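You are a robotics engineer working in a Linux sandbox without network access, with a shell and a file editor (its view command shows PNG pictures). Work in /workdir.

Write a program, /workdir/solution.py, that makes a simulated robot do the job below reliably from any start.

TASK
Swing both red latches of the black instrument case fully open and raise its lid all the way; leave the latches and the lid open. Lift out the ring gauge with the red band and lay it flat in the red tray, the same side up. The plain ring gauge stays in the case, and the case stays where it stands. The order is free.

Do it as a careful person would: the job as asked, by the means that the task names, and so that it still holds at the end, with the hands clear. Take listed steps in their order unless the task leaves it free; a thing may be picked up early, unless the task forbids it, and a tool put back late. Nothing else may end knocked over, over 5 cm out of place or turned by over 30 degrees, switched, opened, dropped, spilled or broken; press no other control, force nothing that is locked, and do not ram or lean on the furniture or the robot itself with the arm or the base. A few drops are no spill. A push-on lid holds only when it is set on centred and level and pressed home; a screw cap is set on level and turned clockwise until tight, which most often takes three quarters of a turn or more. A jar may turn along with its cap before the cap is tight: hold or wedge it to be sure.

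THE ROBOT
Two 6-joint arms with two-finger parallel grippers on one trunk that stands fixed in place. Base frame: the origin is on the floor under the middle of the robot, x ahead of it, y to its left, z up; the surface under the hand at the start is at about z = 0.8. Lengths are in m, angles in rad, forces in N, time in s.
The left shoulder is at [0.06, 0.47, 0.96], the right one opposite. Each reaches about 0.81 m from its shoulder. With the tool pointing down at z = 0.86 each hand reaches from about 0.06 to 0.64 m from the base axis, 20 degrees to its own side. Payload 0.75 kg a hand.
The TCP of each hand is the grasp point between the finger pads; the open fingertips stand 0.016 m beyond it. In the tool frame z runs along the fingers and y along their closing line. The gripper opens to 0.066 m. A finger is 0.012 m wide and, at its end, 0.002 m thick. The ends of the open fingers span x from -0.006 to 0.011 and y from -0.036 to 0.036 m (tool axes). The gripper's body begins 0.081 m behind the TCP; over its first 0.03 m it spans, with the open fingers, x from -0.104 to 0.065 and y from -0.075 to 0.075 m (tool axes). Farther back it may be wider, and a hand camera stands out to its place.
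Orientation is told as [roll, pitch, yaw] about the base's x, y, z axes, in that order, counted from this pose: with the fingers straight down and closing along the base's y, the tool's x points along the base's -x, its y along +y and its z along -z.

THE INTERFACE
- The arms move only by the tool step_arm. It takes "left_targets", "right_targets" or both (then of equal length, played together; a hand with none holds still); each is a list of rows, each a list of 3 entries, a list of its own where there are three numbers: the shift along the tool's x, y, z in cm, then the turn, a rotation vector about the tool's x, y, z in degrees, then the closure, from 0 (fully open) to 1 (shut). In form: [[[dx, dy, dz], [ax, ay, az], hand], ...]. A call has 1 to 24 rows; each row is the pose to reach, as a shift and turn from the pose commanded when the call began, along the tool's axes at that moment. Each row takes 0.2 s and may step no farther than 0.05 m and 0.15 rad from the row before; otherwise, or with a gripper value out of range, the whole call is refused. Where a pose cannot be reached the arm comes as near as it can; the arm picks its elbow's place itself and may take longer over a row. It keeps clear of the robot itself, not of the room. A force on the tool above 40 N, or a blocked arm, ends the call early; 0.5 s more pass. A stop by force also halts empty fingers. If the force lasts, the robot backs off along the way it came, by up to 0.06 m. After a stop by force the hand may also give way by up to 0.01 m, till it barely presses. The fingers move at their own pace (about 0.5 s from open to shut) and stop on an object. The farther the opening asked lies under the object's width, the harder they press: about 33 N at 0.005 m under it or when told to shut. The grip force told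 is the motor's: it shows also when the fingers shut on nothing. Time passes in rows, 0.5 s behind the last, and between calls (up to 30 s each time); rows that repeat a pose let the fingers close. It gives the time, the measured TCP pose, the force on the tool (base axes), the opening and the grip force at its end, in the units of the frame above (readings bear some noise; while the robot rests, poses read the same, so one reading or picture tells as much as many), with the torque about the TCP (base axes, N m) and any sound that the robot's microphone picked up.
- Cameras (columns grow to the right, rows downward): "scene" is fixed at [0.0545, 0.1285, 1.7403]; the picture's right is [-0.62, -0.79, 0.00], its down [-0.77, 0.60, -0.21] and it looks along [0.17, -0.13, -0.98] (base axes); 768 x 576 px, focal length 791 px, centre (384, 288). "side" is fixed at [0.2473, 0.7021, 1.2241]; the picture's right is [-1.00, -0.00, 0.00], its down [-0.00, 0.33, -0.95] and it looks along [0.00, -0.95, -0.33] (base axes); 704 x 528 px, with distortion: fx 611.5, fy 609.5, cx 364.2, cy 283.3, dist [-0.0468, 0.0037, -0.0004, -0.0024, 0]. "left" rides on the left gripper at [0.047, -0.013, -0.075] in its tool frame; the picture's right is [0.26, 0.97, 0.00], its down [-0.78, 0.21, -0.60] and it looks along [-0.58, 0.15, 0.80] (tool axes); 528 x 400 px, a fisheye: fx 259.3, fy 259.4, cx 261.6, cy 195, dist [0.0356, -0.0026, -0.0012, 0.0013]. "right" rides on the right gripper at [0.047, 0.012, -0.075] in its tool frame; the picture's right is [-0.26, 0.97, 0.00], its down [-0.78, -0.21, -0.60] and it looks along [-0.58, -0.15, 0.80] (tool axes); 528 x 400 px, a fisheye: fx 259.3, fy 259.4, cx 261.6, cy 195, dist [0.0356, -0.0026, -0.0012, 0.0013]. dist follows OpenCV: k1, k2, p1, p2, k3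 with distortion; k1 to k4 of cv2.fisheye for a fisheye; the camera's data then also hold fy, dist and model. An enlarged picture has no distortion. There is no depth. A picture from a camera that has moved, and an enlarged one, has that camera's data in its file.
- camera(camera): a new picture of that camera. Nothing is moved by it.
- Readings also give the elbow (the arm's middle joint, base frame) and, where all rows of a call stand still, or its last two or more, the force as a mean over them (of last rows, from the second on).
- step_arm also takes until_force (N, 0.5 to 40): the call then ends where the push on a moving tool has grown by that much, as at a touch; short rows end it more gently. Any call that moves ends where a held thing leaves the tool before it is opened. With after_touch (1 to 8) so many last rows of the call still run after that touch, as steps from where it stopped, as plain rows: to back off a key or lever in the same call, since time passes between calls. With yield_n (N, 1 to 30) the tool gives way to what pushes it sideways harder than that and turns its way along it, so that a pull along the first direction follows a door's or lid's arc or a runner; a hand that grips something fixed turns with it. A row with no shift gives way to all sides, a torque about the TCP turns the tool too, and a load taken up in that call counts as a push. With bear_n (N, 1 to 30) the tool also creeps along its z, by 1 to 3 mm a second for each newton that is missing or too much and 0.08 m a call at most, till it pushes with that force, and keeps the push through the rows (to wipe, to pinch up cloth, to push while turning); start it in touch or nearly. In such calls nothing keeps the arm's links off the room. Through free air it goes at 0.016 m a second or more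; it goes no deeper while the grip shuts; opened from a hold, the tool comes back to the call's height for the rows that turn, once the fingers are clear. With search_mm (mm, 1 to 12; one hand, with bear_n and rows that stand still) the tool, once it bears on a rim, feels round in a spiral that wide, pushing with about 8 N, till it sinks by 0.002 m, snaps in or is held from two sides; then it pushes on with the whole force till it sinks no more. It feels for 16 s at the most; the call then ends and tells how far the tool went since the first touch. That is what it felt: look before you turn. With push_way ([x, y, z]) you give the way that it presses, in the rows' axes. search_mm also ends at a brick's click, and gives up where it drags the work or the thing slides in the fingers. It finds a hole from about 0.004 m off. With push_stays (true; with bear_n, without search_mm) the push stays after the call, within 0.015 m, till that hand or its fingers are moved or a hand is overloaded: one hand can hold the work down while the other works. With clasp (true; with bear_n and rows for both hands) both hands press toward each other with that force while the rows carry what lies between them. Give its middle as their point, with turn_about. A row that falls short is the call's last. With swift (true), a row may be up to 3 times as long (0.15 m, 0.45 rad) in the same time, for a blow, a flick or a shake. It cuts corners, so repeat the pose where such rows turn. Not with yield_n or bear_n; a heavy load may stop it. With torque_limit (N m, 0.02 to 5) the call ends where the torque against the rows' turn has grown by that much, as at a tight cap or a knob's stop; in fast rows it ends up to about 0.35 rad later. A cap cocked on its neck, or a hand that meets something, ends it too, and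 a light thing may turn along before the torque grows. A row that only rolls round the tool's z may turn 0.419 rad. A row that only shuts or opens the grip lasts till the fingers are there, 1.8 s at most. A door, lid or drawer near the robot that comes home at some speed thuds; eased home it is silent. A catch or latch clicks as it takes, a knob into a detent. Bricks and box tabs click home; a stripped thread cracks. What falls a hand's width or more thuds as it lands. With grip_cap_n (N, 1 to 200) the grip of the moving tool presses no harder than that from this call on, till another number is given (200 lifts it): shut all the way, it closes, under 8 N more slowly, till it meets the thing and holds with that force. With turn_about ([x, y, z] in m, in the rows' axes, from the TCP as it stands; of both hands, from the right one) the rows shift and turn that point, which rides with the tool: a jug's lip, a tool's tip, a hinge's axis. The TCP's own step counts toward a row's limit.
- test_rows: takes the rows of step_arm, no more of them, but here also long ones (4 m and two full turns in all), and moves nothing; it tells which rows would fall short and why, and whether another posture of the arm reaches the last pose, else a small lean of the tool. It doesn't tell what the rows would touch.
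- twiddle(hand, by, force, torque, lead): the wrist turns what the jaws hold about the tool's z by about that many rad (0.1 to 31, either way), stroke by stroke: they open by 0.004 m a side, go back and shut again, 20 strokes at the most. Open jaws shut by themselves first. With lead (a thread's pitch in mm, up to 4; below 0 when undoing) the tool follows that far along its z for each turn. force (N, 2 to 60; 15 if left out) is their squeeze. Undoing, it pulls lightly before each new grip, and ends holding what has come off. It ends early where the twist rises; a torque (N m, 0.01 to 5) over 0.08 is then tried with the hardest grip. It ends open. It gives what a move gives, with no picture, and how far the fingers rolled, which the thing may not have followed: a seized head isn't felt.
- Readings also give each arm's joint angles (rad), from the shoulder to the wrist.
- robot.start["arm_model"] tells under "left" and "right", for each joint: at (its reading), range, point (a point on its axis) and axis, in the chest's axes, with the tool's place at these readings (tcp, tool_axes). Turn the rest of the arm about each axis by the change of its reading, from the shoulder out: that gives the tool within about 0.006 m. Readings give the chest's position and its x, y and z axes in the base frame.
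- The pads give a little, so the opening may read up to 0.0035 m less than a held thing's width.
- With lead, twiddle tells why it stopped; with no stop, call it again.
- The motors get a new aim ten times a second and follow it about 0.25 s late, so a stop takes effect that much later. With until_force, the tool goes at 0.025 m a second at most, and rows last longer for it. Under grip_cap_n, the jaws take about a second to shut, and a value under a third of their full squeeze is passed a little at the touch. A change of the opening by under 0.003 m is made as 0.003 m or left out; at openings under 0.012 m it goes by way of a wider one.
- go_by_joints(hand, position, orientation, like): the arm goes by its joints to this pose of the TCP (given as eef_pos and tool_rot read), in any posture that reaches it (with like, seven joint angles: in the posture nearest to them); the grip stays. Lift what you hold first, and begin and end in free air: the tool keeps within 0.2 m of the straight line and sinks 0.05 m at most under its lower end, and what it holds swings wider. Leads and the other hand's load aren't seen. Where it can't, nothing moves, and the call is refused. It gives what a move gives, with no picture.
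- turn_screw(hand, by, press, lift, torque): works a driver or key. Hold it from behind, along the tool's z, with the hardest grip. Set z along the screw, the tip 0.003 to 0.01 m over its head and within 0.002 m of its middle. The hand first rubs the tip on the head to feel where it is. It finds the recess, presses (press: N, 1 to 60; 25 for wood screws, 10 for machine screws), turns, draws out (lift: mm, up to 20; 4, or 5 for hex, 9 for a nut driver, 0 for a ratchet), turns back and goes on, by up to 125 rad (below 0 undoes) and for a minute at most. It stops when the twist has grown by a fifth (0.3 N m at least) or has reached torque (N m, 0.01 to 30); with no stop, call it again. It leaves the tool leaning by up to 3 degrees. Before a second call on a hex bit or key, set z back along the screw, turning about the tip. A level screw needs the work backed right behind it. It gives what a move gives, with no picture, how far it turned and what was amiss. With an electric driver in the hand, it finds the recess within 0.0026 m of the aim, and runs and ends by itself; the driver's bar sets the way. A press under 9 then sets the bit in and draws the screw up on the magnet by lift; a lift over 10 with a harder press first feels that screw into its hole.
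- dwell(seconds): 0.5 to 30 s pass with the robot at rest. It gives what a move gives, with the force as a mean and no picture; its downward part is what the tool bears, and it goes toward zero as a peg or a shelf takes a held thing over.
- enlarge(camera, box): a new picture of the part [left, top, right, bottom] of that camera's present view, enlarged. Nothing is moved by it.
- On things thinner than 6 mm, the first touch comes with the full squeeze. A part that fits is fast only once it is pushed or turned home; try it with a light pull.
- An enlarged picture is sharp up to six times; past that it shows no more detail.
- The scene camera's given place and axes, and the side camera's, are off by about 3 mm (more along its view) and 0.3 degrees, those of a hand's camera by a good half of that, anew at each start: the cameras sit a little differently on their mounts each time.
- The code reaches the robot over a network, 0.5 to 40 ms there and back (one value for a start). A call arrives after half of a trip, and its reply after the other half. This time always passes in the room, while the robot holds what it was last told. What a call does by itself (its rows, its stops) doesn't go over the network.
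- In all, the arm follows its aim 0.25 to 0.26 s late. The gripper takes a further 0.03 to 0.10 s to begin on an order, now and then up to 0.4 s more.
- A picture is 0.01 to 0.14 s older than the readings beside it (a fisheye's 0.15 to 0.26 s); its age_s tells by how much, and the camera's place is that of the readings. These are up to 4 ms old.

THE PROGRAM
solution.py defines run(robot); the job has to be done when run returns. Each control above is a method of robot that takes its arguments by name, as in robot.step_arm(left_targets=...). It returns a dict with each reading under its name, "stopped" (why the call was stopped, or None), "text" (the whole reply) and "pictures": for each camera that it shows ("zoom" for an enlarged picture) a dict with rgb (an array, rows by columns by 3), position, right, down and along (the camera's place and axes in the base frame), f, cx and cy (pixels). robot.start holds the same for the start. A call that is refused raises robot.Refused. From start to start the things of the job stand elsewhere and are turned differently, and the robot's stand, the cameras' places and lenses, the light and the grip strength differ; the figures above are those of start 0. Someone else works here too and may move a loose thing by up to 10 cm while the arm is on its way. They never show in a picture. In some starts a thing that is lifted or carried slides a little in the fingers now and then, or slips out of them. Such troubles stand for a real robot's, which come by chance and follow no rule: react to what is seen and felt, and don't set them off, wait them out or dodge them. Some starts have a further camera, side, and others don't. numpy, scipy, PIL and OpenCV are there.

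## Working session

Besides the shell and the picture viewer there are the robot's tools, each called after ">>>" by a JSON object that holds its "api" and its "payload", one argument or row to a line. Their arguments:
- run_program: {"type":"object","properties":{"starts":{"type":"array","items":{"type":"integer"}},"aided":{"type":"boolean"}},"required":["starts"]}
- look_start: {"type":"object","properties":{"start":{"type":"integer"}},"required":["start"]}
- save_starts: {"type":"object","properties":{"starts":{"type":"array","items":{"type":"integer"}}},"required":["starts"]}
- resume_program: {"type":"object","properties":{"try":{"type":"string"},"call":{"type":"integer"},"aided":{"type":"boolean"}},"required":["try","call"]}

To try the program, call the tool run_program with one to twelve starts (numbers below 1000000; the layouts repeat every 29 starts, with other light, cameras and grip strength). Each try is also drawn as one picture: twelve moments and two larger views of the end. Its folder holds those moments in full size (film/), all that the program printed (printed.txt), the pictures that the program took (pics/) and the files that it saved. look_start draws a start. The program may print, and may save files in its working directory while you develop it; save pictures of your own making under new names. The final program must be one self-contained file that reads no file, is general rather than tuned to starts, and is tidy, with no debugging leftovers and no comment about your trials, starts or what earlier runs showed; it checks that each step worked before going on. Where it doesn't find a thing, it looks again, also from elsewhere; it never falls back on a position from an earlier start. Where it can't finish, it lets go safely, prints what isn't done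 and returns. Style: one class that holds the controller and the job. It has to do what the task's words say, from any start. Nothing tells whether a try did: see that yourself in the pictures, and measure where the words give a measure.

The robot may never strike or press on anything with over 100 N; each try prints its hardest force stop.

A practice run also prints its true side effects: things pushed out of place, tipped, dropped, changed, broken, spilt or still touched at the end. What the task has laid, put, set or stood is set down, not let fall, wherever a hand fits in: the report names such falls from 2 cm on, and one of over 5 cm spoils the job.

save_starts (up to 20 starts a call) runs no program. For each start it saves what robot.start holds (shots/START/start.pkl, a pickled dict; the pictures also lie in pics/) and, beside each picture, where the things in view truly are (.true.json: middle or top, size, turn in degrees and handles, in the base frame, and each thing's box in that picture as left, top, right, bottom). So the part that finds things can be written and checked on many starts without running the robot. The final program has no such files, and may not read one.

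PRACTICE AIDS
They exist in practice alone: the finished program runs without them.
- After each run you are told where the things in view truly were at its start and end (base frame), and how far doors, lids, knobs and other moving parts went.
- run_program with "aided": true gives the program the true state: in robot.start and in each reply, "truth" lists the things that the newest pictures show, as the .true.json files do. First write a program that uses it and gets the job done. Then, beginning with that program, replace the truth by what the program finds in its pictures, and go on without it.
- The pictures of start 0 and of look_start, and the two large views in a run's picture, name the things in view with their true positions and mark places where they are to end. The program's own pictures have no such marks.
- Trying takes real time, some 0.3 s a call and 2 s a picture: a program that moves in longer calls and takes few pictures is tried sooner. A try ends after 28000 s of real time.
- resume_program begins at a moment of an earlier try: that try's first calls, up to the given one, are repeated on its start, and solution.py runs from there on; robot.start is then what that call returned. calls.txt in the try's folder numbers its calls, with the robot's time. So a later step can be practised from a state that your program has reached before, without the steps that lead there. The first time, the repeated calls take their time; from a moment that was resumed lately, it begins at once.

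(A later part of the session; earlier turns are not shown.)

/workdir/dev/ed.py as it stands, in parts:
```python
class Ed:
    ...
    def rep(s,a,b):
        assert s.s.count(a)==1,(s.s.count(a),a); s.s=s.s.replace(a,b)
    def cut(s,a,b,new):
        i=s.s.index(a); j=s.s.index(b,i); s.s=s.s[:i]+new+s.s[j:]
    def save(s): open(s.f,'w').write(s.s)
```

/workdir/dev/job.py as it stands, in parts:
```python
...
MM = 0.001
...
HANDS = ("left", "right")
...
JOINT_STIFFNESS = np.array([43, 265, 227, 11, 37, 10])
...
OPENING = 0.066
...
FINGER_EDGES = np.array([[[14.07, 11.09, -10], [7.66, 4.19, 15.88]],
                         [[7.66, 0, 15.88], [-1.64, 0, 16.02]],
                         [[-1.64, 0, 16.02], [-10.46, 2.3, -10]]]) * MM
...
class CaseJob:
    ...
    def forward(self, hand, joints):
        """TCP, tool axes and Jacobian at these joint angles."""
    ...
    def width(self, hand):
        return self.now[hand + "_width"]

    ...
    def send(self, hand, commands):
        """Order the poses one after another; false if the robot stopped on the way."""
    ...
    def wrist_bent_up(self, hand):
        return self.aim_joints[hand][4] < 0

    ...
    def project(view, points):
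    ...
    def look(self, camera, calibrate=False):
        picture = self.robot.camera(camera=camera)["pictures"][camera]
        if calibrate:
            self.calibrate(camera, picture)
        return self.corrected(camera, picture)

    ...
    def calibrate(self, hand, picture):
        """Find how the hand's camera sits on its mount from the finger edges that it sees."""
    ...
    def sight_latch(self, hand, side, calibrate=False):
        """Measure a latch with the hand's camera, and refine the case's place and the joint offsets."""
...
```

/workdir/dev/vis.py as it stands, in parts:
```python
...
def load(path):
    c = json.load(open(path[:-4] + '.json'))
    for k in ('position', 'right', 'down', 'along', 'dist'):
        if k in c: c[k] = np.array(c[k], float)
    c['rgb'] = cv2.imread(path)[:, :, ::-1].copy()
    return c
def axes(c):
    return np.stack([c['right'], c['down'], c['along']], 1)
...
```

```bash
cd /workdir; sed -n 700,1080p dev/job.py; cat dev/harness.py; cat dev/mk.sh
```

```text
        position, axes = self.pose(hand)
        self.shift(hand, self.case_axes() @ [-0.06, 0, 0], 0.025)
        return position + axes @ NOSE

    def raise_lid(self):
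        """Open the lid in stages, measuring the case after each: a lid that meets something shifts it."""
        hand = self.nearer_hand(self.case_origin)
        self.park(self.other(hand))
        self.park(hand)
        for _ in range(3):
            if self.lift_lid(hand):
                break
            self.find_case()
        else:
            raise RuntimeError("the lid could not be lifted")
        angle, goal, stand = 34, LID_OPEN - 13, self.case_origin
        for _ in range(7):
            tip = self.push_lid(hand, angle, goal)
            shortfall = np.clip(goal - self.lid_angle(tip), 0, 8)
            self.doubt_case(0.015, 5)
            if not self.hover_latch(hand, [-20, 0, 65], 35):
                self.find_case()
                self.hover_latch(hand, [-20, 0, 65], 35)
            angle, before = self.lid_angle(tip), angle
            if angle > LID_OPEN - 1.2 or LID_OPEN - 4 < angle < before + 1:
                self.undone.remove("the lid")
                return
            if np.linalg.norm(self.case_origin - stand) > 0.03:
                break
            goal = min(angle + 7, LID_OPEN + 0.5) + shortfall
        if angle < 80:
            raise RuntimeError("the lid does not open far enough")

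    # ------------------------------------------------------------------ seeing the ring and the tray

    def band_rays(self, view):
        """The steep rays on which the picture shows thin red lines."""
        excess, _ = self.redness(view)
        size = int(view["f"] / 16) | 1
        thin = cv2.morphologyEx(excess, cv2.MORPH_TOPHAT, cv2.getStructuringElement(cv2.MORPH_ELLIPSE, (size, size)))
        least = np.maximum.reduce([0.5 * excess, 0.2 * view["rgb"][..., 0], 0.5 * cv2.dilate(thin, np.ones((7, 7)))])
        rays = self.rays(view, np.argwhere((np.minimum(thin, excess) > least) & (thin > 18))[:, ::-1])
        return rays[rays[:, 2] < -0.3]

    def fit_ring(self, view):
        """Middle and axis of the ring whose red band the picture shows, or None."""
        eye, rays = view["position"], self.band_rays(view)
        if len(rays) < 40:
            return None
        flat = (eye + rays * (BAND_Z - eye[2]) / rays[:, 2:])[:, :2]
        cells = np.unique(np.round(flat / 0.002), axis=0) * 0.002
        ways = np.arctan2(*(cells - eye[:2]).T[::-1])[:, None] + np.linspace(-1.4, 1.4, 29)
        votes, xs, ys = np.histogram2d((cells[:, :1] + BAND_RADIUS * np.cos(ways)).ravel(),
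                                       (cells[:, 1:] + BAND_RADIUS * np.sin(ways)).ravel(),
                                       300, eye[:2, None] + [-0.45, 0.45])
        votes = cv2.GaussianBlur(votes, (0, 0), 1)
        for _ in range(4):
            row, column = np.unravel_index(np.argmax(votes), votes.shape)
            cv2.circle(votes, (int(column), int(row)), 7, 0, -1)
            guess = np.array([xs[row] + 0.0015, ys[column] + 0.0015, BAND_Z])
            near = rays[np.linalg.norm(flat - guess[:2], axis=1) < BAND_RADIUS + 0.014]
            ring = self.fit_band(eye, near[::len(near) // 600 + 1], guess) if len(near) >= 40 else None
            if ring is not None:
                return ring
        return None

    def fit_band(self, eye, rays, guess):
        """The circle through the rays, if they follow a long enough arc of it on the camera's side."""
        distance = np.linalg.norm(eye - guess)

        def misses(x):
            frame = self.turn("xy", x[3:])
            start, ways = (eye - guess - x[:3] * MM) @ frame, rays @ frame
            hits = start[:2] - ways[:, :2] * start[2] / ways[:, 2:]
            radius = np.linalg.norm(hits, axis=1)
            outward = np.sum(hits * ways[:, :2], axis=1) / radius
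            bearing = np.angle((hits @ [1, 1j]) / (start[:2] @ [1, 1j]), deg=True)
            scale = abs(ways[:, 2]) / np.hypot(ways[:, 2], outward) * ways[:, 2] / start[2] * -distance
            return (radius - BAND_RADIUS) / MM * scale, bearing

        def residuals(x):
            return np.r_[misses(x)[0] / 1.5, x[2:] / [4, 3, 3] * np.sqrt(len(rays)) / 70]

        fit = least_squares(residuals, np.zeros(5), loss="soft_l1", bounds=(-40, 40)).x
        miss, bearing = misses(fit)
        good = (abs(miss) < 2.2) & (abs(bearing) < 110)
        arc = 10 * np.count_nonzero(np.histogram(bearing[good], 22, (-110, 110))[0] > len(rays) / 150)
        self.last = (good.mean().round(2), arc, fit.round(1).tolist())
        if good.mean() < 0.75 or arc < 100 or abs(fit[2]) > 30:
            return None
        return guess + fit[:3] * MM, self.turn("xy", fit[3:])[:, 2]

    def shows_disc(self, view):
        """Whether a ring lies flat in the tray: it then shows as a round hole of its size in the red."""
        fine = cv2.resize(self.redness(view)[0], None, fx=3, fy=3) > 28
        contours, links = cv2.findContours(fine.astype(np.uint8), cv2.RETR_CCOMP, cv2.CHAIN_APPROX_NONE)
        for index, contour in enumerate(contours):
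            if links[0, index, 3] >= 0 and len(contour) > 200:
                rim = self.on_level(view, (contour[:, 0] - 1) / 3, BAND_Z + 0.007)[:, :2]
                middle = np.linalg.lstsq(np.c_[2 * rim, np.ones(len(rim))], (rim ** 2).sum(1), rcond=None)[0][:2]
                radii = np.linalg.norm(rim - middle, axis=1)
                self.last = (radii.mean().round(4), radii.std().round(4))
                if abs(radii.mean() - RING_RADIUS) < 3 * MM and radii.std() < 1.2 * MM:
                    return True
        return False

    @staticmethod
    def beyond_box(points, middle, yaw, size):
        """How far points lie outside a rectangle on the bench; below zero inside it."""
        local = ((points[..., 0] - middle[0]) + 1j * (points[..., 1] - middle[1])) * np.exp(-1j * np.radians(yaw))
        return np.maximum(abs(local.real) - size[0] / 2, abs(local.imag) - size[1] / 2)

    def tray_patch(self, view):
        """The x and y of the largest red patch on the bench that could be the tray or a part of it, or None."""
        best, most = None, 0.12 * np.prod(TRAY_SIZE)
        for outline in self.red_patches(view, 400):
            flat = self.on_level(view, outline, TRAY_RIM_Z)
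            middle = (flat.min(0) + flat.max(0)) / 2
            area = cv2.contourArea(cv2.convexHull(flat[:, :2].astype(np.float32)))
            if (most < area < 2.2 * np.prod(TRAY_SIZE) and np.ptp(flat, axis=0).max() < 0.26
                    and np.linalg.norm(middle - self.chest) < 0.9
                    and min(np.linalg.norm(middle - self.pivot(side)) for side in HANDS) > 0.055):
                best, most = middle[:2], area
        return best

    def fit_tray(self, view, known=None):
        """The x, y and yaw of the red tray, or None.

        With its last known place given, a small part of it is enough: the fit then keeps as near to that
        place as it can while covering the red in the picture.
        """
        guess = self.tray_patch(view)
        if guess is None:
            return None
        mask = self.redness(view)[1]
        stride = 2 if view["position"][2] > 1.3 else 5
        pixels = np.argwhere(np.ones_like(mask)[::stride, ::stride]) * stride
        levels = np.array([self.on_level(view, pixels[:, ::-1], z)[:, :2] for z in (TRAY_RIM_Z, BENCH_Z + 0.004)])
        near = np.linalg.norm(levels[0] - guess, axis=1) < 0.17
        levels, red = levels[:, near], mask[tuple(pixels[near].T)]
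        weights = np.where(red, -1, 0.3 if known is None else 0) / red.sum()
        origin = np.r_[guess, 0] if known is None else known

        def covered(x, soft=0.004, every=1):
            beyond = self.beyond_box(levels[:, ::every], origin[:2] + x[:2] * MM, origin[2] + x[2], TRAY_SIZE).min(0)
            return np.clip(0.5 - beyond / soft, 0, 1)

        def cost(x, soft=0.004, every=1):
            return every * covered(x, soft, every) @ weights[::every] + (known is not None) * np.linalg.norm(x) / 1500

        grid = np.array(list(itertools.product(range(-48, 49, 12), range(-48, 49, 12), range(-90, 90, 15))), float)
        grid[:, :2] += (guess - origin[:2]) / MM
        starts = [np.zeros(3), *grid[np.argsort([cost(x, 0.012, 7) for x in grid])[:6]]]
        fit = min((minimize(cost, x, method="Nelder-Mead",
                            options=dict(xatol=0.3, fatol=1e-4, initial_simplex=x + 6 * np.eye(4, 3))) for x in starts),
                  key=lambda fit: fit.fun).x
        inside = covered(fit)
        self.last = (round(inside @ red / max(inside.sum(), 1), 2), round(inside @ red / red.sum(), 2))
        if inside @ red < (0.6 * inside.sum() if known is None else 0.7 * red.sum()):
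            return None
        return origin + fit * [MM, MM, 1]

    def find_tray(self):
        """Locate the tray; gives the picture that shows it."""
        for view in self.lookouts():
            tray = self.fit_tray(view)
            if tray is not None:
                self.tray = tray
                return view
        raise RuntimeError("the red tray was not found")

    def view_place(self, hand, place, lean=25, turn=0, back=0.03, height=0.11, half=150):
        """An enlarged picture of a place on the bench, from so far before and above it."""
        self.park(self.other(hand))
        self.closure[hand] = 0.0
        self.go(hand, *self.at_ring(hand, place, lean, turn, back, height))
        return self.enlarge(hand, self.look(hand, calibrate=True), place, half)

    def find_ring(self, likely):
        """Middle and axis of the red-banded ring: looked for at the likely place, then all along its way."""
        places = [likely[:2], *np.linspace(self.on_case(CASE_MIDDLE)[:2], self.tray[:2], 4)]
        for turn, place in itertools.product((0, -40, 40), places):
            place = np.r_[place, BAND_Z]
            ring = self.fit_ring(self.view_place(self.nearer_hand(place), place, turn=turn))
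            if ring is not None:
                return ring
        raise RuntimeError("the ring gauge with the red band was not found")

    def ring_in_tray(self, view, left_at):
        """Whether the view shows the ring in the tray; if it was left near there, a hand looks too."""
        place = np.r_[self.tray[:2], BAND_Z]
        return self.shows_disc(view) or (np.linalg.norm(left_at - place) < 0.12
                                         and self.shows_disc(self.view_place(self.nearer_hand(place), place)))

    # ------------------------------------------------------------------ moving the ring

    @staticmethod
    def hand_points():
        """Points along the edges of the open fingers and of the gripper's body, in the tool's axes."""
        fingers = [(x + slope * back, sign * (y + spread * back), 16 - back)
                   for x, slope in ((7.7, 0.25), (-1.6, -0.34)) for y, spread in ((33, 0), (37, 0.27))
                   for sign in (-1, 1) for back in range(0, 64, 4)]
        body = list(itertools.product(np.linspace(-104, 65, 5), np.linspace(-75, 75, 5), [-81]))
        return np.array(fingers + body) * MM

    def clearance(self, position, axes):
        """How far the open hand stays from the walls of the case and the tray and from the open lid."""
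        points = position + self.hand_shape @ axes.T
        gaps = [np.maximum(abs(self.beyond_box(points, middle, yaw, size) + 0.002) - 0.002, points[:, 2] - top)
                for middle, yaw, size, top in ((self.on_case(CASE_MIDDLE), self.case_yaw, CASE_SIZE, WALL_Z),
                                               (self.tray, self.tray[2], TRAY_SIZE, TRAY_RIM_Z))]
        on_lid = (points - self.on_case(HINGE)) @ self.case_axes(LID_OPEN)
        gaps.append((abs(on_lid - [-0.09, 0, 0.05]) - [0.09, 0.12, 0.05]).max(1))
        return np.min(gaps)

    def at_ring(self, hand, middle, lean, turn=0, back=0.0, height=0.0):
        """The pose that has the pads on a ring, or so far before and above; turn is from the arm's own way."""
        heading = np.degrees(np.arctan2(*(middle - self.shoulder(hand))[1::-1])) + turn
        axes = self.tool(lean, heading)
        return middle + self.turn("z", heading) @ [-back, 0, height + 0.002] - axes @ PAD, axes

    def strain(self, hand, spot, lean, turn=0):
        """By how many cm the arm stretches beyond its easy reach to hold a ring over the spot."""
        stretch = self.stretch(hand, *self.at_ring(hand, np.r_[spot[:2], CARRY_Z], lean, turn))
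        return 100 * max(stretch - EASY_REACH, 0) if stretch < ARM_REACH else np.inf

    def bare_spot(self, view):
        """The bare spot between the case and the tray that suits both arms best, or None."""
        grey = cv2.GaussianBlur(view["rgb"].astype(np.float32), (0, 0), 1)
        patch = np.array([(x, y, 0) for x in range(-40, 41, 4) for y in range(-40, 41, 4)]) * MM
        best, least = None, np.inf
        for spot in np.linspace(self.on_case(CASE_MIDDLE / 2)[:2], self.tray[:2], 40):
            where = self.project(view, np.r_[spot, BENCH_Z] + patch).T[::-1]
            colours = [map_coordinates(grey[..., channel], where, order=1, mode="nearest") for channel in range(3)]
            cost = max(self.strain(hand, spot, 15) for hand in HANDS) + np.ptp(colours, axis=1).max() / 10
            if (cost < least and self.beyond_box(spot, self.tray, self.tray[2], TRAY_SIZE) > 0.05
                    and self.beyond_box(spot, self.on_case(CASE_MIDDLE), self.case_yaw, CASE_SIZE) > 0.05):
                best, least = spot, cost
        return best

    def choose_grasp(self, middle, axis, spare, failed):
        """Hand, lean and turn that keep clear of the walls and suit the ring's tilt, and where to take it.

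        The ring goes straight to the tray if one arm reaches both; else the other takes over at the spare spot.
        """
        def cost(hand, lean, turn, goal):
            poses = [self.at_ring(hand, middle, lean, turn, *standoff) for standoff in ((0, 0), APPROACH)]
            tight = max(4 - min(self.clearance(*pose) for pose in poses) / MM, 0)
            askew = max(abs(axis @ poses[0][1][:, 1]) - 0.08, 0)
            strain = max(self.strain(hand, middle, lean, turn), self.strain(hand, goal, lean))
            return (tight + 60 * askew + strain + 4.5 * (goal is spare) + abs(turn) / 30 + abs(lean - 30) / 15
                    + failed.count((hand, lean, turn)))

        goals = [self.tray] + [spare] * bool(spare is not None and np.linalg.norm(spare - middle[:2]) > 0.06)
        best = min(itertools.product(HANDS, (15, 30, 35, 40), range(-90, 91, 15), goals), key=lambda way: cost(*way))
        if np.isinf(cost(*best)):
            raise RuntimeError("the ring gauge or the tray is out of reach")
        return best

    def holds_ring(self, hand):
        return abs(self.width(hand) - 2 * RING_RADIUS + 2 * MM) < 4 * MM

    def pads(self, hand):
        position, axes = self.pose(hand)
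        return position + axes @ PAD

    def take_ring(self, middle, hand, lean, turn):
        """Measure the ring from close by, slide the open fingers along its sides and close them."""
        for _ in range(3):
            ring = self.fit_ring(self.view_place(hand, middle, lean, turn, APPROACH[0], 0.04, 110))
            if ring is None:
                return False
            middle, before = ring[0], middle
            if np.linalg.norm(middle - before) < 0.02:
                break
        if (self.go(hand, *self.at_ring(hand, middle, lean, turn, *APPROACH), 3, 0.012) and self.trailing(hand) < 0.006
                and self.move(hand, *self.at_ring(hand, middle, lean, turn), 0.006) and self.trailing(hand) < 0.007):
            self.grip(hand, 1.0)
        return self.holds_ring(hand)

    def carry(self, hand, lean, spot, back=0.0):
        """Bring the held ring over the spot, level and just above the walls; false if that fails."""
        goal = self.at_ring(hand, np.r_[spot[:2], CARRY_Z], lean, 0, back)
        for _ in range(4):
            rise = goal[0][2] - self.aim(hand)[0][2]
            if not self.holds_ring(hand):
                break
            if ((abs(rise) < 2 * MM or self.shift(hand, UP * rise, 0.01) and self.settle(hand, 2, 0.005))
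                    and self.move(hand, *goal, 0.014) and self.settle(hand, 1, 0.005)):
                return self.holds_ring(hand)
        return False

    def set_down(self, hand, lean, spot):
        """Lower the ring till it bears on the spot; false if it meets something higher up."""
        if self.carry(hand, lean, spot):
            self.shift(hand, UP * (BENCH_Z + 0.008 - CARRY_Z), 0.012)
        return self.holds_ring(hand) and self.pads(hand)[2] < TRAY_RIM_Z + 0.004

    def follow_tray(self, hand, lean):
        """Carry the ring up to the tray and look again, as that may have moved; false if it can't be had."""
        for _ in range(4):
            if np.isinf(self.strain(hand, self.tray, lean)) or not self.carry(hand, lean, self.tray, 0.035):
                return False
            before = self.tray
            for camera in ("scene", hand):
                tray = self.fit_tray(self.look(camera), self.tray)
                if tray is not None:
                    self.tray = tray
            if np.linalg.norm((self.tray - before)[:2]) < 0.02:
                return self.tray is not before
        return False

    def deliver_ring(self, hand, lean, goal):
        """Set the held ring down at the goal or, failing that, back where it was."""
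        start = self.pads(hand)
        self.load[hand] = RING_WEIGHT
        clear_of_lid = np.minimum((start[:2] + goal[:2]) / 2, [start[0], np.inf])
        done = self.carry(hand, lean, clear_of_lid)
        if goal is self.tray:
            done, goal = done and self.follow_tray(hand, lean), self.tray
        if not (done and self.set_down(hand, lean, goal)) and self.carry(hand, lean, clear_of_lid):
            self.set_down(hand, lean, start)

    def let_go(self, hand):
        """Take the load off the arm, open the fingers and raise them clear."""
        self.lag[hand] = JOINT_LAG.copy()
        if self.load[hand]:
            self.load[hand] = 0.0
            self.send(hand, [self.command(hand)])
        if self.closure[hand]:
            self.grip(hand, 0.0)
        self.shift(hand, UP * 0.05)

    def move_ring(self):
        view = self.find_tray()
        place, failed = self.on_case(CASE_MIDDLE), []
        for _ in range(10):
            spare = self.bare_spot(view)
            place, axis = self.find_ring(place)
            hand, lean, turn, goal = self.choose_grasp(place, axis, spare, failed)
            if not self.take_ring(place, hand, lean, turn):
                failed.append((hand, lean, turn))
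                self.let_go(hand)
                continue
            self.deliver_ring(hand, lean, goal)
            place = self.pads(hand)
            self.let_go(hand)
            view = self.find_tray()
            if self.ring_in_tray(view, place):
                self.undone.remove("the ring gauge")
                return
        raise RuntimeError("the ring gauge could not be laid in the tray")

    # ------------------------------------------------------------------ the job

    def run(self):
        try:
            for hand in HANDS:
                self.calibrate(hand, self.robot.start["pictures"][hand])
            self.find_case()
            last = self.nearer_hand(self.case_origin)
            self.open_latch(self.other(last))
            self.open_latch(last)
            self.raise_lid()
            self.move_ring()
        except (RuntimeError, self.robot.Refused) as trouble:
            print(f"Stopped: {trouble}")
        for hand in HANDS:
            with contextlib.suppress(RuntimeError, self.robot.Refused):
                self.park(hand)
        print("Not done: " + ", ".join(self.undone) if self.undone else "The job is done.")


def run(robot):
    CaseJob(robot).run()


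# ======================= dev harness (not part of the final program) =======================
import copy, pickle, functools, traceback, sys
class _Spy:
    def __init__(s, robot):
        s.r = robot; s.start = robot.start; s.Refused = robot.Refused; s.log = []; s.kept = []; s.T = {}; s.n = 0; s.f = open('dev.txt', 'w'); s.T0 = {}
        s.eat(robot.start); s.last = ''
    def eat(s, r):
        for t in r.get('truth', []) or []:
            s.T[t['name']] = t; s.T0.setdefault(t['name'], t)
    def tline(s):
        T, T0 = s.T, s.T0; o = []
        for n, k in (('left case latch', 'L'), ('right case latch', 'R')):
            if n in T:
                d = np.round((np.array(T[n]['pivot']) - T0[n]['pivot']) * 1000).astype(int)
                o.append(f"{k}{T[n]['now']:.0f}({d[0]},{d[1]},{d[2]})")
        if 'instrument case lid' in T: o.append(f"lid{T['instrument case lid']['now']:.1f}")
        for n, k in (('red-banded ring gauge', 'ring'), ('scrap tray', 'tray')):
            if n in T and (k == 'ring' and T.get('instrument case lid', {}).get('now', 0) > 90 or T[n]['centre'] != T0[n]['centre']): o.append(f"{k}{T[n]['centre']}t{T[n].get('tilt')}".replace(' ', ''))
        return ' '.join(o)
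    def say(s, *a):
        print(s.n, *a, file=s.f, flush=True)
    def __getattr__(s, name):
        f = getattr(s.r, name)
        def g(**kw):
            r = f(**kw); s.n += 1; s.eat(r)
            s.log.append(dict(n=s.n, name=name, kw=kw, r={k: v for k, v in r.items() if k not in ('pictures', 'text', 'truth')}, T=dict(s.T)))
            if name == 'go_by_joints': s.say('joints', kw['hand'], np.round(kw['like'], 2).tolist(), r[kw['hand'] + '_joint angles'], r['stopped'])
            if name == 'step_arm':
                h = 'left' if 'left_targets' in kw else 'right'
                j = s.job; j.now = r; p = j.pose(h)[0]
                s.say('   .', h[0], len(kw[h + '_targets']), np.round(p * 1000).astype(int).tolist(), 'e', np.round((j.aim(h)[0] - p) * 1000, 1).tolist(), 'w', r[h + '_width'], s.tline(), *[v for k, v in r.items() if 'sound' in k or 'heard' in k])
                if r['stopped']: s.say('STOPPED', r['stopped'])
            return r
        return g
def _fmt(x):
    if isinstance(x, np.ndarray) and x.size == 3 and abs(x).max() > 1.5: return str(x.round(3).tolist())
    if isinstance(x, np.ndarray): return str(np.round(x * 1000, 1).tolist()) if x.size <= 3 else ('M' + str(np.round(Rotation.from_matrix(x).as_euler('yxz', degrees=True), 1).tolist()) if x.shape == (3, 3) else 'A')
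    if isinstance(x, (tuple, list)): return '(' + ','.join(map(_fmt, x)) + ')'
    if isinstance(x, dict): return '' if 'rgb' in x else '{' + ','.join(map(_fmt, x.values())) + '}'
    if isinstance(x, float): return f'{x:.3f}'
    return str(x)
_WATCH = 'find_case fit_latch sight_latch pinch_keeper pry_latch sweep_latch lift_lid lid_angle fit_ring fit_tray take_ring set_down follow_tray deliver_ring shows_disc choose_grasp'.split()
_KEEP = 'fit_latch fit_ring fit_tray shows_disc'.split()
def _wrap(name):
    f = getattr(CaseJob, name)
    @functools.wraps(f)
    def g(self, *a, **k):
        if name in _KEEP: self.last = 0
        r = f(self, *a, **k); s = self.robot
        if name in _KEEP: s.kept.append(dict(name=name, n=s.n, args=a, result=r, T=dict(s.T), state={k: copy.deepcopy(getattr(self, k)) for k in ('estimate', 'case_origin', 'latch_angle', 'latch_touched', 'tray', 'load', 'now', 'aim_joints')}))
        extra = {'find_case': lambda: (self.case_origin, self.case_yaw), 'sight_latch': lambda: (self.pivot(a[1]), np.degrees(self.offsets(a[0])).round(1).tolist().__str__(), self.latch_angle[a[1]]), 'calibrate': lambda: self.camera_error[a[0]], 'fit_ring': lambda: getattr(self, 'last', ''), 'shows_disc': lambda: str(np.array(getattr(self, 'last', 0), float) * 1000), 'fit_tray': lambda: _fmt(getattr(self, 'last', '')) + str([s.T.get('scrap tray', {}).get(k) for k in ('centre', 'yaw')])}.get(name, lambda: '')()
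        s.say(name, *[x for x in a if isinstance(x, str)], '->', _fmt(r).replace(' ', ''), _fmt(extra).replace(' ', ''), '|', s.tline())
        return r
    setattr(CaseJob, name, g)
for _n in _WATCH:
    if hasattr(CaseJob, _n): _wrap(_n)
def run(robot):
    spy = _Spy(robot)
    try: spy.job = CaseJob(spy); spy.job.run()
    except Exception: spy.say('EXC', traceback.format_exc()); print('EXC', traceback.format_exc()[-300:])
    pickle.dump(spy.log, open('log.pkl', 'wb'))
    pickle.dump(spy.kept, open('kept.pkl', 'wb'))
cd /workdir; cat dev/job.py ${1:+dev/$1.py} dev/harness.py > solution.py; python3 -c "import solution"
```

```bash
cd /workdir; cat dev/t_cal2.py; cat dev/t_lag.py; cat dev/ed.py; cat dev/phases.py
```

```text
import pickle,sys,glob,json,numpy as np,cv2,os
sys.path.insert(0,'dev')
from t_cal import *
G=np.array(list(itertools.product(range(-7,8),repeat=3)),float)
def scorer(j,hand,picture,mode):
    position,axes=j.reading(hand); points,along,sides=[],[],[]
    for side,(start,end) in itertools.product((-1,1),FINGER_EDGES):
        for share in np.linspace(0.12,0.9,14 if abs(end[2]-start[2])>0.01 else 8):
            point=start+share*(end-start)+[0,j.width(hand)/2,0]
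            points.append(position+axes@(point*[1,side,1])); along.append(axes@((end-start)*[1,side,1])); sides.append([side])
    points=np.array(points); way=j.project(picture,points+0.03*np.array(along))-j.project(picture,points)
    way/=np.linalg.norm(way,axis=1,keepdims=True); normal=way[:,::-1]*[-1,1]*sides
    img=picture['rgb'].mean(2,dtype=np.float32)
    if 'g' in mode: img=16*np.sqrt(img)
    grey=cv2.GaussianBlur(img,(0,0),0.8); slopes=np.gradient(grey)[::-1]
    def score(errors):
        moved=points+(np.atleast_2d(errors)*MM@axes.T)[:,None]; where=j.project(picture,moved.reshape(-1,3)).T[::-1]
        g=np.stack([map_coordinates(s,where,order=1).reshape(-1,len(points)) for s in slopes],-1)
        e=(g*normal).sum(-1); t=(g*way).sum(-1)
        if 's' in mode: return (np.sign(e)*np.log1p(abs(e)/3.6)).mean(1)
        if 'u' in mode: return np.log1p(abs(e)/3.6).mean(1)
        if 't' in mode: return np.log1p(np.maximum(abs(e)-2*abs(t),0)/2).mean(1)
    return score
def solve(fs,votes):
    best=G[np.argmax(votes)]
    return minimize(lambda e:-sum(f(e)[0] for f in fs),best,method='Nelder-Mead',options=dict(xatol=.03,fatol=1e-3,initial_simplex=best+.6*np.eye(4,3))).x
if __name__=='__main__':
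  res={}
  for run in sys.argv[2:]:
    for hand in HANDS:
        S=[x for x in shots(run,hand) if x[2][hand+'_width']>0.064][:7]
        for mode in sys.argv[1].split(','):
            j=fresh(); fs=[];vs=[]
            for n,p,now in S: j.now=now; fs.append(scorer(j,hand,p,mode)); vs.append(fs[-1](G))
            res[run,hand,mode]=(solve(fs,sum(vs)),solve(fs[:2],sum(vs[:2])),solve(fs[:3],sum(vs[:3])),[solve([f],v) for f,v in zip(fs,vs)])
  pickle.dump(res,open('/tmp/cal.pkl','wb'))
  for mode in sys.argv[1].split(','):
    Rr=[v for k,v in res.items() if k[2]==mode]; ref=np.array([v[0] for k,v in res.items() if k[2]==sys.argv[1].split(',')[-1]])
    A=np.array([v[0] for v in Rr]); one=np.concatenate([np.linalg.norm(np.array(v[3])-r,axis=1) for v,r in zip(Rr,ref)])
    print(mode,'all mean',A.mean(0).round(2),'sd',A.std(0).round(2),'| vs ref',np.sort(np.linalg.norm(A-ref,axis=1))[-3:].round(1),'two',np.sort([np.linalg.norm(v[1]-r) for v,r in zip(Rr,ref)])[-5:].round(1),'three',np.sort([np.linalg.norm(v[2]-r) for v,r in zip(Rr,ref)])[-5:].round(1),'single: med %.2f >2: %d of %d'%(np.median(one),(one>2).sum(),len(one)))
import pickle,sys,numpy as np
sys.path.insert(0,'dev')
from job import *
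class R: pass
def samples(run):
    s=int(run.split('start')[1]); r=R(); r.start=pickle.load(open(f'shots/{s}/start.pkl','rb')); j=CaseJob(r); out=[]
    prev={h:j.joints(h) for h in HANDS}
    for e in pickle.load(open(run+'/log.pkl','rb')):
        if e['name']=='go_by_joints':
            h=e['kw']['hand']; j.now=e['r']; j.sent[h]=np.array(e['kw']['position']),Rotation.from_euler('xyz',e['kw']['orientation']).as_matrix()@POINTING_DOWN; prev[h]=j.joints(h); continue
        if e['name']!='step_arm': continue
        h='left' if 'left_targets' in e['kw'] else 'right'; rows=e['kw'][h+'_targets']; o,F=j.sent[h]; j.now=e['r']; q=j.joints(h)
        poses=[(o+F@np.array(r_[0])/100,F@Rotation.from_rotvec(r_[1],degrees=True).as_matrix()) for r_ in rows]
        j.sent[h]=poses[-1]
        if e['r']['stopped']: j.sent[h]=j.reading(h); prev[h]=q; continue
        c=j.inverse(h,*poses[-1],q); c0=j.inverse(h,*poses[max(len(poses)-5,0)],q)
        p,a,J=j.forward(h,q)
        out.append(dict(n=e['n'],h=h,lag=np.degrees(c-q),moved=np.degrees(q-prev[h]),last=np.degrees(c-c0),q=q,p=p,arm=J[2],rows=len(rows),free=rows[-1][2]==0))
        prev[h]=q
    return out
if __name__=='__main__':
  for run in sys.argv[1:]:
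    S=samples(run)
    for h in HANDS:
        o=[]
        for k in range(3):
            for sg in(-1,1):
                v=np.array([s['lag'][k] for s in S if s['h']==h and s['free'] and s['rows']>4 and s['moved'][k]*sg>1.5 and s['last'][k]*sg>0.15 and len(s)])
                o.append('%5.2f±%.2f'%(np.median(v),v.std()) if len(v)>1 else '    -     ')
        print(run[9:].ljust(8),h[0],*o)
class Ed:
    def __init__(s,f='/workdir/dev/job.py'): s.f=f; s.s=open(f).read()
    def rep(s,a,b):
        assert s.s.count(a)==1,(s.s.count(a),a); s.s=s.s.replace(a,b)
    def cut(s,a,b,new):
        i=s.s.index(a); j=s.s.index(b,i); s.s=s.s[:i]+new+s.s[j:]
    def save(s): open(s.f,'w').write(s.s)
import re,sys,numpy as np
for run in sys.argv[1:]:
    o=[]; prev=None; seen=set()
    for l in open(run+'/dev.txt'):
        m=re.match(r'\d+ (pry_latch|sweep_latch|lift_lid|lid_angle|take_ring|deliver_ring|find_case|STOPPED)',l)
        if not m: continue
        if m[1]=='STOPPED': o.append('STOP'+('slip' if 'held' in l else 'F')); continue
        t=re.search(r'L(-?\d+)\((-?\d+),(-?\d+),-?\d+\) R(-?\d+)\((-?\d+),(-?\d+),-?\d+\) lid(-?[\d.]+)',l)
        if not t: continue
        la,lx,ly,ra,rx,ry,lid=map(float,t.groups()); yaw=(rx-lx)/184; c=np.array([(lx+rx)/2,(ly+ry)/2+94*yaw,np.degrees(yaw)])
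        d=c-(prev if prev is not None else 0); prev=c
        tag={'pry_latch':'p','sweep_latch':'s','lift_lid':'lift','take_ring':'take','deliver_ring':'del','find_case':'F'}.get(m[1])
        if m[1]=='lid_angle':
            est=float(l.split('->')[1].split()[0])
            if 'x' in seen: seen.clear(); tag=f'{lid:.0f}~{est:.0f}'; o[-1]=tag+o[-1]; continue
            seen.add('x'); tag=''
        if tag in 'ps' and tag: tag+=f"{la if 'left' in l else ra:.0f}"
        if '-> False' in l: tag+='!'
        o.append(tag+('(%.0f,%.0f,%.0f)'%tuple(d) if abs(d).max()>2.4 else ''))
    print(run[9:],' '.join(o),'| total %.0f,%.0f,%.0f'%tuple(prev))
```

```bash
cd /workdir; cp dev/job.py dev/old/job_v6.py; cat > /tmp/e1.py <<'EOF'
import sys; sys.path.insert(0,'/workdir/dev')
from ed import Ed
e=Ed()
e.rep('''JOINT_LAG = np.radians([[-0.15, -1.4, -0.35, -0.05, -0.1, -0.1], [0.15, 0.5, 0.4, 0.05, 0.1, 0.1]])
''','''# How far each joint trails its order while it turns back or on; the shoulder more for each metre of reach.
JOINT_LAG = np.radians([[-0.15, -0.4, -0.7, -0.05, -0.2, -0.1], [0.15, 0.4, 0.15, 0.05, 0.1, 0.1]])
SHOULDER_LAG = np.radians([-3.5, -1.0])
''')
e.cut('''        joints = self.aim_joints[hand]
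        sag =''','''    def send(''','''        joints, sense = self.aim_joints[hand], self.sense[hand]
        levers = self.forward(hand, joints)[2][2]
        lead = self.lag[hand][sense, range(6)] + self.load[hand] * levers / JOINT_STIFFNESS
        lead[1] += SHOULDER_LAG[sense[1]] * abs(levers[1])
        return self.forward(hand, joints + lead)[:2]

''')
e.rep('''    def look(self, camera, calibrate=False):
        picture = self.robot.camera(camera=camera)["pictures"][camera]
        if calibrate:
            self.calibrate(camera, picture)
''','''    def look(self, camera):
        picture = self.robot.camera(camera=camera)["pictures"][camera]
        if camera in HANDS and self.width(camera) > OPENING - 2 * MM and len(self.finger_views[camera]) < 10:
            self.calibrate(camera, picture)
''')
e.cut('''        points, along, sides = [], [], []''','''        grid = np.array(list(itertools.product(range(-7, 8)''','''        points, along = [], []
        for side, (start, end) in itertools.product((-1, 1), FINGER_EDGES):
            for share in np.linspace(0.12, 0.9, 14 if abs(end[2] - start[2]) > 0.01 else 8):
                point = start + share * (end - start) + [0, self.width(hand) / 2, 0]
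                points.append(position + axes @ (point * [1, side, 1]))
                along.append(axes @ ((end - start) * [1, side, 1]))
        points = np.array(points)
        ways = (self.project(picture, points + 0.03 * np.array(along)) - self.project(picture, points)) @ [1, 1j]
        slopes = np.gradient(cv2.GaussianBlur(picture["rgb"].mean(2, dtype=np.float32), (0, 0), 0.8))

        def score(errors):
            moved = points + (np.atleast_2d(errors) * MM @ axes.T)[:, None]
            where = self.project(picture, moved.reshape(-1, 3)).T[::-1]
            down, right = (map_coordinates(slope, where, order=1).reshape(-1, len(points)) for slope in slopes)
            slope = (right + 1j * down) * abs(ways) / ways
            return np.log1p(np.maximum(abs(slope.imag) - 2 * abs(slope.real), 0) / 2).mean(1)

''')
e.rep('def sight_latch(self, hand, side, calibrate=False):','def sight_latch(self, hand, side):')
e.rep('self.look(hand, calibrate), self.pivot','self.look(hand), self.pivot')
e.rep('''        arriving = not self.wrist_bent_up(side)
        if arriving:
''','''        if not self.wrist_bent_up(side):
''')
e.rep('self.look(side, calibrate=True)','self.look(side)')
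e.rep('return self.sight_latch(side, side, arriving)','return self.sight_latch(side, side)')
e.rep('return self.sight_latch(hand, hand, calibrate=not closure)','return self.sight_latch(hand, hand)')
e.rep('self.look(hand, calibrate=True), place','self.look(hand), place')
e.save()
EOF
python3 /tmp/e1.py; grep -n "calibrate\|sight_latch" dev/job.py; cat dev/t_cal.py
```

```text
353:            self.calibrate(camera, picture)
363:    def calibrate(self, hand, picture):
555:    def sight_latch(self, hand, side):
606:        return self.sight_latch(side, side)
610:        if not (self.go(side, *self.beside(side, [-2, 36, height]), 1, 0.015) and self.sight_latch(side, side)):
660:        return self.sight_latch(hand, hand)
1058:                self.calibrate(hand, self.robot.start["pictures"][hand])
import pickle,sys,glob,json,numpy as np,cv2
sys.path.insert(0,'dev')
from job import *
class R: pass
def shots(run,hand):
    """(picture, readings) of the plain pictures of that hand"""
    log=pickle.load(open(run+'/log.pkl','rb')); fs=sorted(glob.glob(f'{run}/pics/*_{hand}.png'))[1:]; out=[]; now=None
    for e in log:
        if e['name'] in('step_arm','go_by_joints'): now=e['r']
        if e['name']=='camera' and e['kw']['camera']==hand:
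            f=fs.pop(0); p=json.load(open(f[:-3]+'json')); p['rgb']=cv2.imread(f)[...,::-1].copy(); out.append((e['n'],p,now))
    return out
def fresh():
    r=R(); r.start=pickle.load(open('shots/0/start.pkl','rb')); return CaseJob(r)
def overlay(j,hand,p,err):
    pos,ax=j.reading(hand); im=cv2.resize(p['rgb'],None,fx=4,fy=4,interpolation=cv2.INTER_CUBIC); im=(255*(im/255.)**0.6).astype(np.uint8); us=[]
    for side in(-1,1):
        for a,b in FINGER_EDGES:
            for s in np.linspace(0,1,8):
                u=j.project(p,pos+ax@((a+s*(b-a)+[0,j.width(hand)/2,0])*[1,side,1]+err))[0]*4+1.5; cv2.circle(im,tuple(np.round(u).astype(int).tolist()),2,(0,255,0),-1); us.append(u)
    us=np.array(us); out=[]
    for h in (us[:24],us[24:]):
        c=h.mean(0).astype(int); out.append(im[c[1]-150:c[1]+150,c[0]-150:c[0]+150])
    return np.hstack(out)
if __name__=='__main__':
    run,hand=sys.argv[1:3]; J=fresh(); ims=[]
    for n,p,now in shots(run,hand):
        if now[hand+'_width']<0.064: continue
        j=fresh(); j.now=J.now=now; j.calibrate(hand,p); J.calibrate(hand,p); print(n,(j.camera_error[hand]*1000).round(1),(J.camera_error[hand]*1000).round(1))
        if len(ims)<4: ims.append(overlay(J,hand,p,J.camera_error[hand]))
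    cv2.imwrite('/tmp/v.png',np.vstack([np.hstack(ims[:2]),np.hstack(ims[2:4])])[...,::-1])
```

```bash
cd /workdir; python3 dev/t_cal.py runs/024_start21 left; python3 dev/t_cal.py runs/024_start21 right; sh dev/mk.sh
```

```text
62 [-2.5  0.3  0.5] [-2.5  0.3  0.5]
65 [-2.3  0.2 -0.5] [-2.4  0.2 -0.3]
69 [-2.9  0.4  1. ] [-2.5  0.2 -0.2]
78 [-2.   0.3  0.1] [-2.4  0.3  0.2]
85 [-2.1  0.4 -0.2] [-2.3  0.3  0.1]
91 [-1.6  0.3 -0. ] [-2.2  0.3  0.1]
95 [-1.6  0.4  0.3] [-2.1  0.3  0. ]
116 [-2.1  0.4 -0. ] [-2.1  0.3  0. ]
124 [-2.1  0.1 -0.2] [-2.1  0.3 -0. ]
131 [-1.8  0.4 -0.2] [-2.1  0.3  0. ]
138 [-1.9  0.4 -0.1] [-2.   0.3  0. ]
142 [-1.8  0.  -0.6] [-2.1  0.3  0. ]
162 [-1.7  0.4 -0.1] [-2.   0.3  0.1]
5 [0.9 1.1 1.5] [0.9 1.1 1.5]
8 [0.5 1.1 1.3] [0.7 1.1 1.4]
12 [0.8 0.8 2. ] [0.7 1.  1.5]
22 [0.9 0.8 1.3] [0.8 1.  1.5]
26 [0.7 1.  1.7] [0.8 1.  1.6]
36 [0.9 0.9 2.2] [0.8 1.  1.7]
40 [0.9 1.1 1.3] [0.8 1.  1.5]
48 [0.8 1.  1.2] [0.8 1.  1.4]
56 [0.8 0.9 1.4] [0.8 1.  1.6]
168 [0.3 1.1 1.2] [0.7 1.  1.6]
```

>>> {"api": "run_program", "payload": {
  "starts": [21,38,47,53,39,34,40,43,49,54,29,33],
  "aided": true
}}

```text
start 21: the program ran to its end; ended at 223 s after 158 calls; force stops 0; side effects: none; picture: runs/025_start21/film.png
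truly, at the start (base frame, m): left case latch middle [0.341, 0.251, 0.836], turned to 0.0 degrees (shut 0.0, open 80.0); right case latch middle [0.341, 0.067, 0.836], turned to 0.0 degrees (shut 0.0, open 80.0); instrument case lid middle [0.44, 0.159, 0.85], turned to -0.0 degrees (shut 0.0, open 100.0); red-banded ring gauge middle [0.44, 0.109, 0.814], turned -88.0 degrees; scrap tray middle [0.421, -0.151, 0.812], turned 24.0 degrees; instrument case middle [0.433, 0.159, 0.818], turned -90.0 degrees; plain impact blank middle [0.4, 0.405, 0.809], turned -86.0 degrees; test order middle [0.46, -0.5, 0.8], its own corners [[0.348, -0.437, 0.801], [0.363, -0.585, 0.8], [0.572, -0.563, 0.8], [0.557, -0.415, 0.8]], 100% lying open; plain impact blank middle [0.44, 0.405, 0.809], turned -87.0 degrees; plain impact blank middle [0.48, 0.405, 0.809], turned -88.0 degrees; notching machine clamp lever middle [0.69, 0.285, 1.023], turned to 0.0 degrees (shut 0.0, open 70.0); steel specimen tray middle [0.44, 0.45, 0.808], turned -90.0 degrees; projector focus dial middle [0.535, -0.28, 0.86], turned to -0.0 degrees (shut 0.0, open 200.0); notched impact bar middle [0.4, 0.495, 0.809], turned -89.0 degrees; notching clamp jaw middle [0.699, 0.23, 0.978], slid to 0.0 (shut 0.0, open 0.013); notched impact bar middle [0.44, 0.495, 0.809], turned -92.0 degrees
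truly, at the end (base frame, m): left case latch middle [0.335, 0.252, 0.817], turned to 80.0 degrees (shut 0.0, open 80.0); right case latch middle [0.335, 0.068, 0.817], turned to 80.0 degrees (shut 0.0, open 80.0); instrument case lid middle [0.567, 0.16, 0.923], turned to 100.0 degrees (shut 0.0, open 100.0); red-banded ring gauge middle [0.417, -0.15, 0.813], turned -110.0 degrees; scrap tray middle [0.421, -0.151, 0.812], turned 24.0 degrees; plain impact blank middle [0.4, 0.405, 0.809], turned -86.0 degrees; notched impact bar middle [0.4, 0.495, 0.809], turned -89.0 degrees; plain impact blank middle [0.44, 0.405, 0.809], turned -87.0 degrees; steel specimen tray middle [0.44, 0.45, 0.808], turned -90.0 degrees; notched impact bar middle [0.44, 0.495, 0.809], turned -92.0 degrees; plain impact blank middle [0.48, 0.405, 0.809], turned -88.0 degrees; test order middle [0.46, -0.5, 0.8], its own corners [[0.348, -0.437, 0.801], [0.363, -0.585, 0.8], [0.572, -0.563, 0.8], [0.557, -0.415, 0.8]], 100% lying open; thread ring gauge middle [0.447, 0.21, 0.814], turned -88.0 degrees; projector focus dial middle [0.535, -0.28, 0.86], turned to -0.0 degrees (shut 0.0, open 200.0); instrument case middle [0.441, 0.16, 0.818], turned -90.0 degrees
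truly, parts that move: left case latch turns from 0 (shut) to 80 (open) degrees: 0 at the start, 0 to 80 on the way, 80 at the end; right case latch turns from 0 (shut) to 80 (open) degrees: 0 at the start, 0 to 80 on the way, 80 at the end; instrument case lid turns from 0 (shut) to 100 (open) degrees: -0 at the start, -0 to 100 on the way, 100 at the end; notching machine clamp lever turns from 0 (shut) to 70 (open) degrees: 0 at the start, 0 to 0 on the way, 0 at the end; projector focus dial turns from 0 (shut) to 200 (open) degrees: -0 at the start, -0 to -0 on the way, -0 at the end; notching clamp jaw slides from 0 (shut) to 13 (open) mm: 0 at the start, 0 to 0 on the way, 0 at the end; projector stage wheel turns from -360 (shut) to 360 (open) degrees: 0 at the start, 0 to 0 on the way, 0 at the end; projector lamp switch turns from 0 (shut) to 70 (open) degrees: -0 at the start, -0 to -0 on the way, -0 at the end
The job is done.

start 38: the program ran to its end; ended at 201 s after 138 calls; force stops 0; side effects: none; picture: runs/025_start38/film.png
truly, at the start (base frame, m): left case latch middle [0.341, 0.104, 0.836], turned to 0.0 degrees (shut 0.0, open 80.0); right case latch middle [0.341, -0.08, 0.836], turned to 0.0 degrees (shut 0.0, open 80.0); instrument case lid middle [0.44, 0.012, 0.85], turned to -0.0 degrees (shut 0.0, open 100.0); red-banded ring gauge middle [0.44, -0.038, 0.814], turned -88.0 degrees; scrap tray middle [0.504, -0.205, 0.812], turned -19.0 degrees; plain impact blank middle [0.4, 0.205, 0.809], turned -86.0 degrees; plain impact blank middle [0.44, 0.205, 0.809], turned -87.0 degrees; instrument case middle [0.433, 0.012, 0.818], turned -90.0 degrees; notched impact bar middle [0.4, 0.295, 0.809],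 turned -89.0 degrees; steel specimen tray middle [0.44, 0.25, 0.808], turned -90.0 degrees; plain impact blank middle [0.48, 0.205, 0.809], turned -88.0 degrees; notched impact bar middle [0.44, 0.295, 0.809], turned -92.0 degrees; notched impact bar middle [0.48, 0.295, 0.809], turned -94.0 degrees; notching machine clamp lever middle [0.69, 0.085, 1.023], turned to 0.0 degrees (shut 0.0, open 70.0)
truly, at the end (base frame, m): left case latch middle [0.334, 0.106, 0.817], turned to 80.0 degrees (shut 0.0, open 80.0); right case latch middle [0.331, -0.078, 0.817], turned to 80.0 degrees (shut 0.0, open 80.0); instrument case lid middle [0.564, 0.01, 0.923], turned to 100.0 degrees (shut 0.0, open 100.0); red-banded ring gauge middle [0.5, -0.206, 0.813], turned -106.0 degrees; scrap tray middle [0.504, -0.205, 0.812], turned -20.0 degrees; notched impact bar middle [0.4, 0.295, 0.809], turned -89.0 degrees; notched impact bar middle [0.44, 0.295, 0.809], turned -92.0 degrees; specimen tongs middle [0.445, 0.544, 0.815], turned -90.0 degrees; projector lamp switch middle [0.535, -0.4, 0.86], turned to -0.0 degrees (shut 0.0, open 70.0); plain impact blank middle [0.4, 0.205, 0.809], turned -86.0 degrees; projector focus dial middle [0.535, -0.48, 0.86], turned to -0.0 degrees (shut 0.0, open 200.0); steel specimen tray middle [0.44, 0.25, 0.808], turned -90.0 degrees; notched impact bar middle [0.48, 0.295, 0.809], turned -94.0 degrees; cooling bath temperature dial middle [0.555, 0.45, 0.865], turned to -0.0 degrees (shut 0.0, open 120.0); cooling bath power switch middle [0.555, 0.36, 0.865], turned to -0.0 degrees (shut 0.0, open 70.0); plain impact blank middle [0.44, 0.205, 0.809], turned -87.0 degrees
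truly, parts that move: left case latch turns from 0 (shut) to 80 (open) degrees: 0 at the start, 0 to 80 on the way, 80 at the end; right case latch turns from 0 (shut) to 80 (open) degrees: 0 at the start, 0 to 80 on the way, 80 at the end; instrument case lid turns from 0 (shut) to 100 (open) degrees: -0 at the start, -0 to 100 on the way, 100 at the end; notching machine clamp lever turns from 0 (shut) to 70 (open) degrees: 0 at the start, 0 to 0 on the way, 0 at the end; cooling bath temperature dial turns from 0 (shut) to 120 (open) degrees: -0 at the start, -0 to -0 on the way, -0 at the end; cooling bath power switch turns from 0 (shut) to 70 (open) degrees: -0 at the start, -0 to -0 on the way, -0 at the end; projector lamp switch turns from 0 (shut) to 70 (open) degrees: -0 at the start, -0 to -0 on the way, -0 at the end; projector focus dial turns from 0 (shut) to 200 (open) degrees: -0 at the start, -0 to -0 on the way, -0 at the end
The job is done.

start 47: the program ran to its end; ended at 201 s after 141 calls; force stops 0; side effects: none; picture: runs/025_start47/film.png
truly, at the start (base frame, m): left case latch middle [0.341, 0.133, 0.836], turned to 0.0 degrees (shut 0.0, open 80.0); right case latch middle [0.341, -0.051, 0.836], turned to 0.0 degrees (shut 0.0, open 80.0); instrument case lid middle [0.44, 0.041, 0.85], turned to -0.0 degrees (shut 0.0, open 100.0); red-banded ring gauge middle [0.44, -0.009, 0.814], turned -88.0 degrees; scrap tray middle [0.487, -0.182, 0.812], turned -87.0 degrees; instrument case middle [0.433, 0.041, 0.818], turned -90.0 degrees; projector lamp switch middle [0.535, -0.25, 0.86], turned to -0.0 degrees (shut 0.0, open 70.0); plain impact blank middle [0.4, 0.355, 0.809], turned -86.0 degrees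; plain impact blank middle [0.44, 0.355, 0.809], turned -87.0 degrees; projector focus dial middle [0.535, -0.33, 0.86], turned to -0.0 degrees (shut 0.0, open 200.0); plain impact blank middle [0.48, 0.355, 0.809], turned -88.0 degrees; notching machine clamp lever middle [0.69, 0.235, 1.023], turned to 0.0 degrees (shut 0.0, open 70.0)
truly, at the end (base frame, m): left case latch middle [0.332, 0.13, 0.817], turned to 80.0 degrees (shut 0.0, open 80.0); right case latch middle [0.333, -0.054, 0.817], turned to 80.0 degrees (shut 0.0, open 80.0); instrument case lid middle [0.564, 0.039, 0.923], turned to 99.9 degrees (shut 0.0, open 100.0); red-banded ring gauge middle [0.481, -0.183, 0.813], turned -103.0 degrees; scrap tray middle [0.487, -0.182, 0.812], turned -87.0 degrees; notched impact bar middle [0.4, 0.445, 0.809], turned -89.0 degrees; plain impact blank middle [0.4, 0.355, 0.809], turned -86.0 degrees; notched impact bar middle [0.44, 0.445, 0.809], turned -92.0 degrees; steel specimen tray middle [0.44, 0.4, 0.808], turned -90.0 degrees; plain impact blank middle [0.44, 0.355, 0.809], turned -87.0 degrees; notched impact bar middle [0.48, 0.445, 0.809], turned -94.0 degrees; plain impact blank middle [0.48, 0.355, 0.809], turned -88.0 degrees; test order middle [0.46, -0.55, 0.8], its own corners [[0.348, -0.487, 0.801], [0.363, -0.635, 0.8], [0.572, -0.613, 0.8], [0.557, -0.465, 0.8]], 100% lying open; projector focus dial middle [0.535, -0.33, 0.86], turned to -0.0 degrees (shut 0.0, open 200.0); cooling bath power switch middle [0.555, 0.51, 0.865], turned to -0.0 degrees (shut 0.0, open 70.0); projector lamp switch middle [0.535, -0.25, 0.86], turned to -0.0 degrees (shut 0.0, open 70.0)
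truly, parts that move: left case latch turns from 0 (shut) to 80 (open) degrees: 0 at the start, 0 to 80 on the way, 80 at the end; right case latch turns from 0 (shut) to 80 (open) degrees: 0 at the start, 0 to 80 on the way, 80 at the end; instrument case lid turns from 0 (shut) to 100 (open) degrees: -0 at the start, -0 to 99.9 on the way, 99.9 at the end; projector lamp switch turns from 0 (shut) to 70 (open) degrees: -0 at the start, -0 to -0 on the way, -0 at the end; projector focus dial turns from 0 (shut) to 200 (open) degrees: -0 at the start, -0 to -0 on the way, -0 at the end; notching machine clamp lever turns from 0 (shut) to 70 (open) degrees: 0 at the start, 0 to 0 on the way, 0 at the end; cooling bath power switch turns from 0 (shut) to 70 (open) degrees: -0 at the start, -0 to -0 on the way, -0 at the end; middle window bench drawer slides from 0 (shut) to 380 (open) mm: 0 at the start, 0 to 0 on the way, 0 at the end
The job is done.

start 53: the program ran to its end; ended at 195 s after 131 calls; force stops 0; side effects: none; picture: runs/025_start53/film.png
truly, at the start (base frame, m): left case latch middle [0.341, 0.114, 0.836], turned to 0.0 degrees (shut 0.0, open 80.0); right case latch middle [0.341, -0.07, 0.836], turned to 0.0 degrees (shut 0.0, open 80.0); instrument case lid middle [0.44, 0.022, 0.85], turned to -0.0 degrees (shut 0.0, open 100.0); scrap tray middle [0.401, -0.205, 0.812], turned -89.0 degrees; instrument case middle [0.433, 0.022, 0.818], turned -90.0 degrees; projector lamp switch middle [0.535, -0.15, 0.86], turned to -0.0 degrees (shut 0.0, open 70.0); projector focus dial middle [0.535, -0.23, 0.86], turned to -0.0 degrees (shut 0.0, open 200.0)
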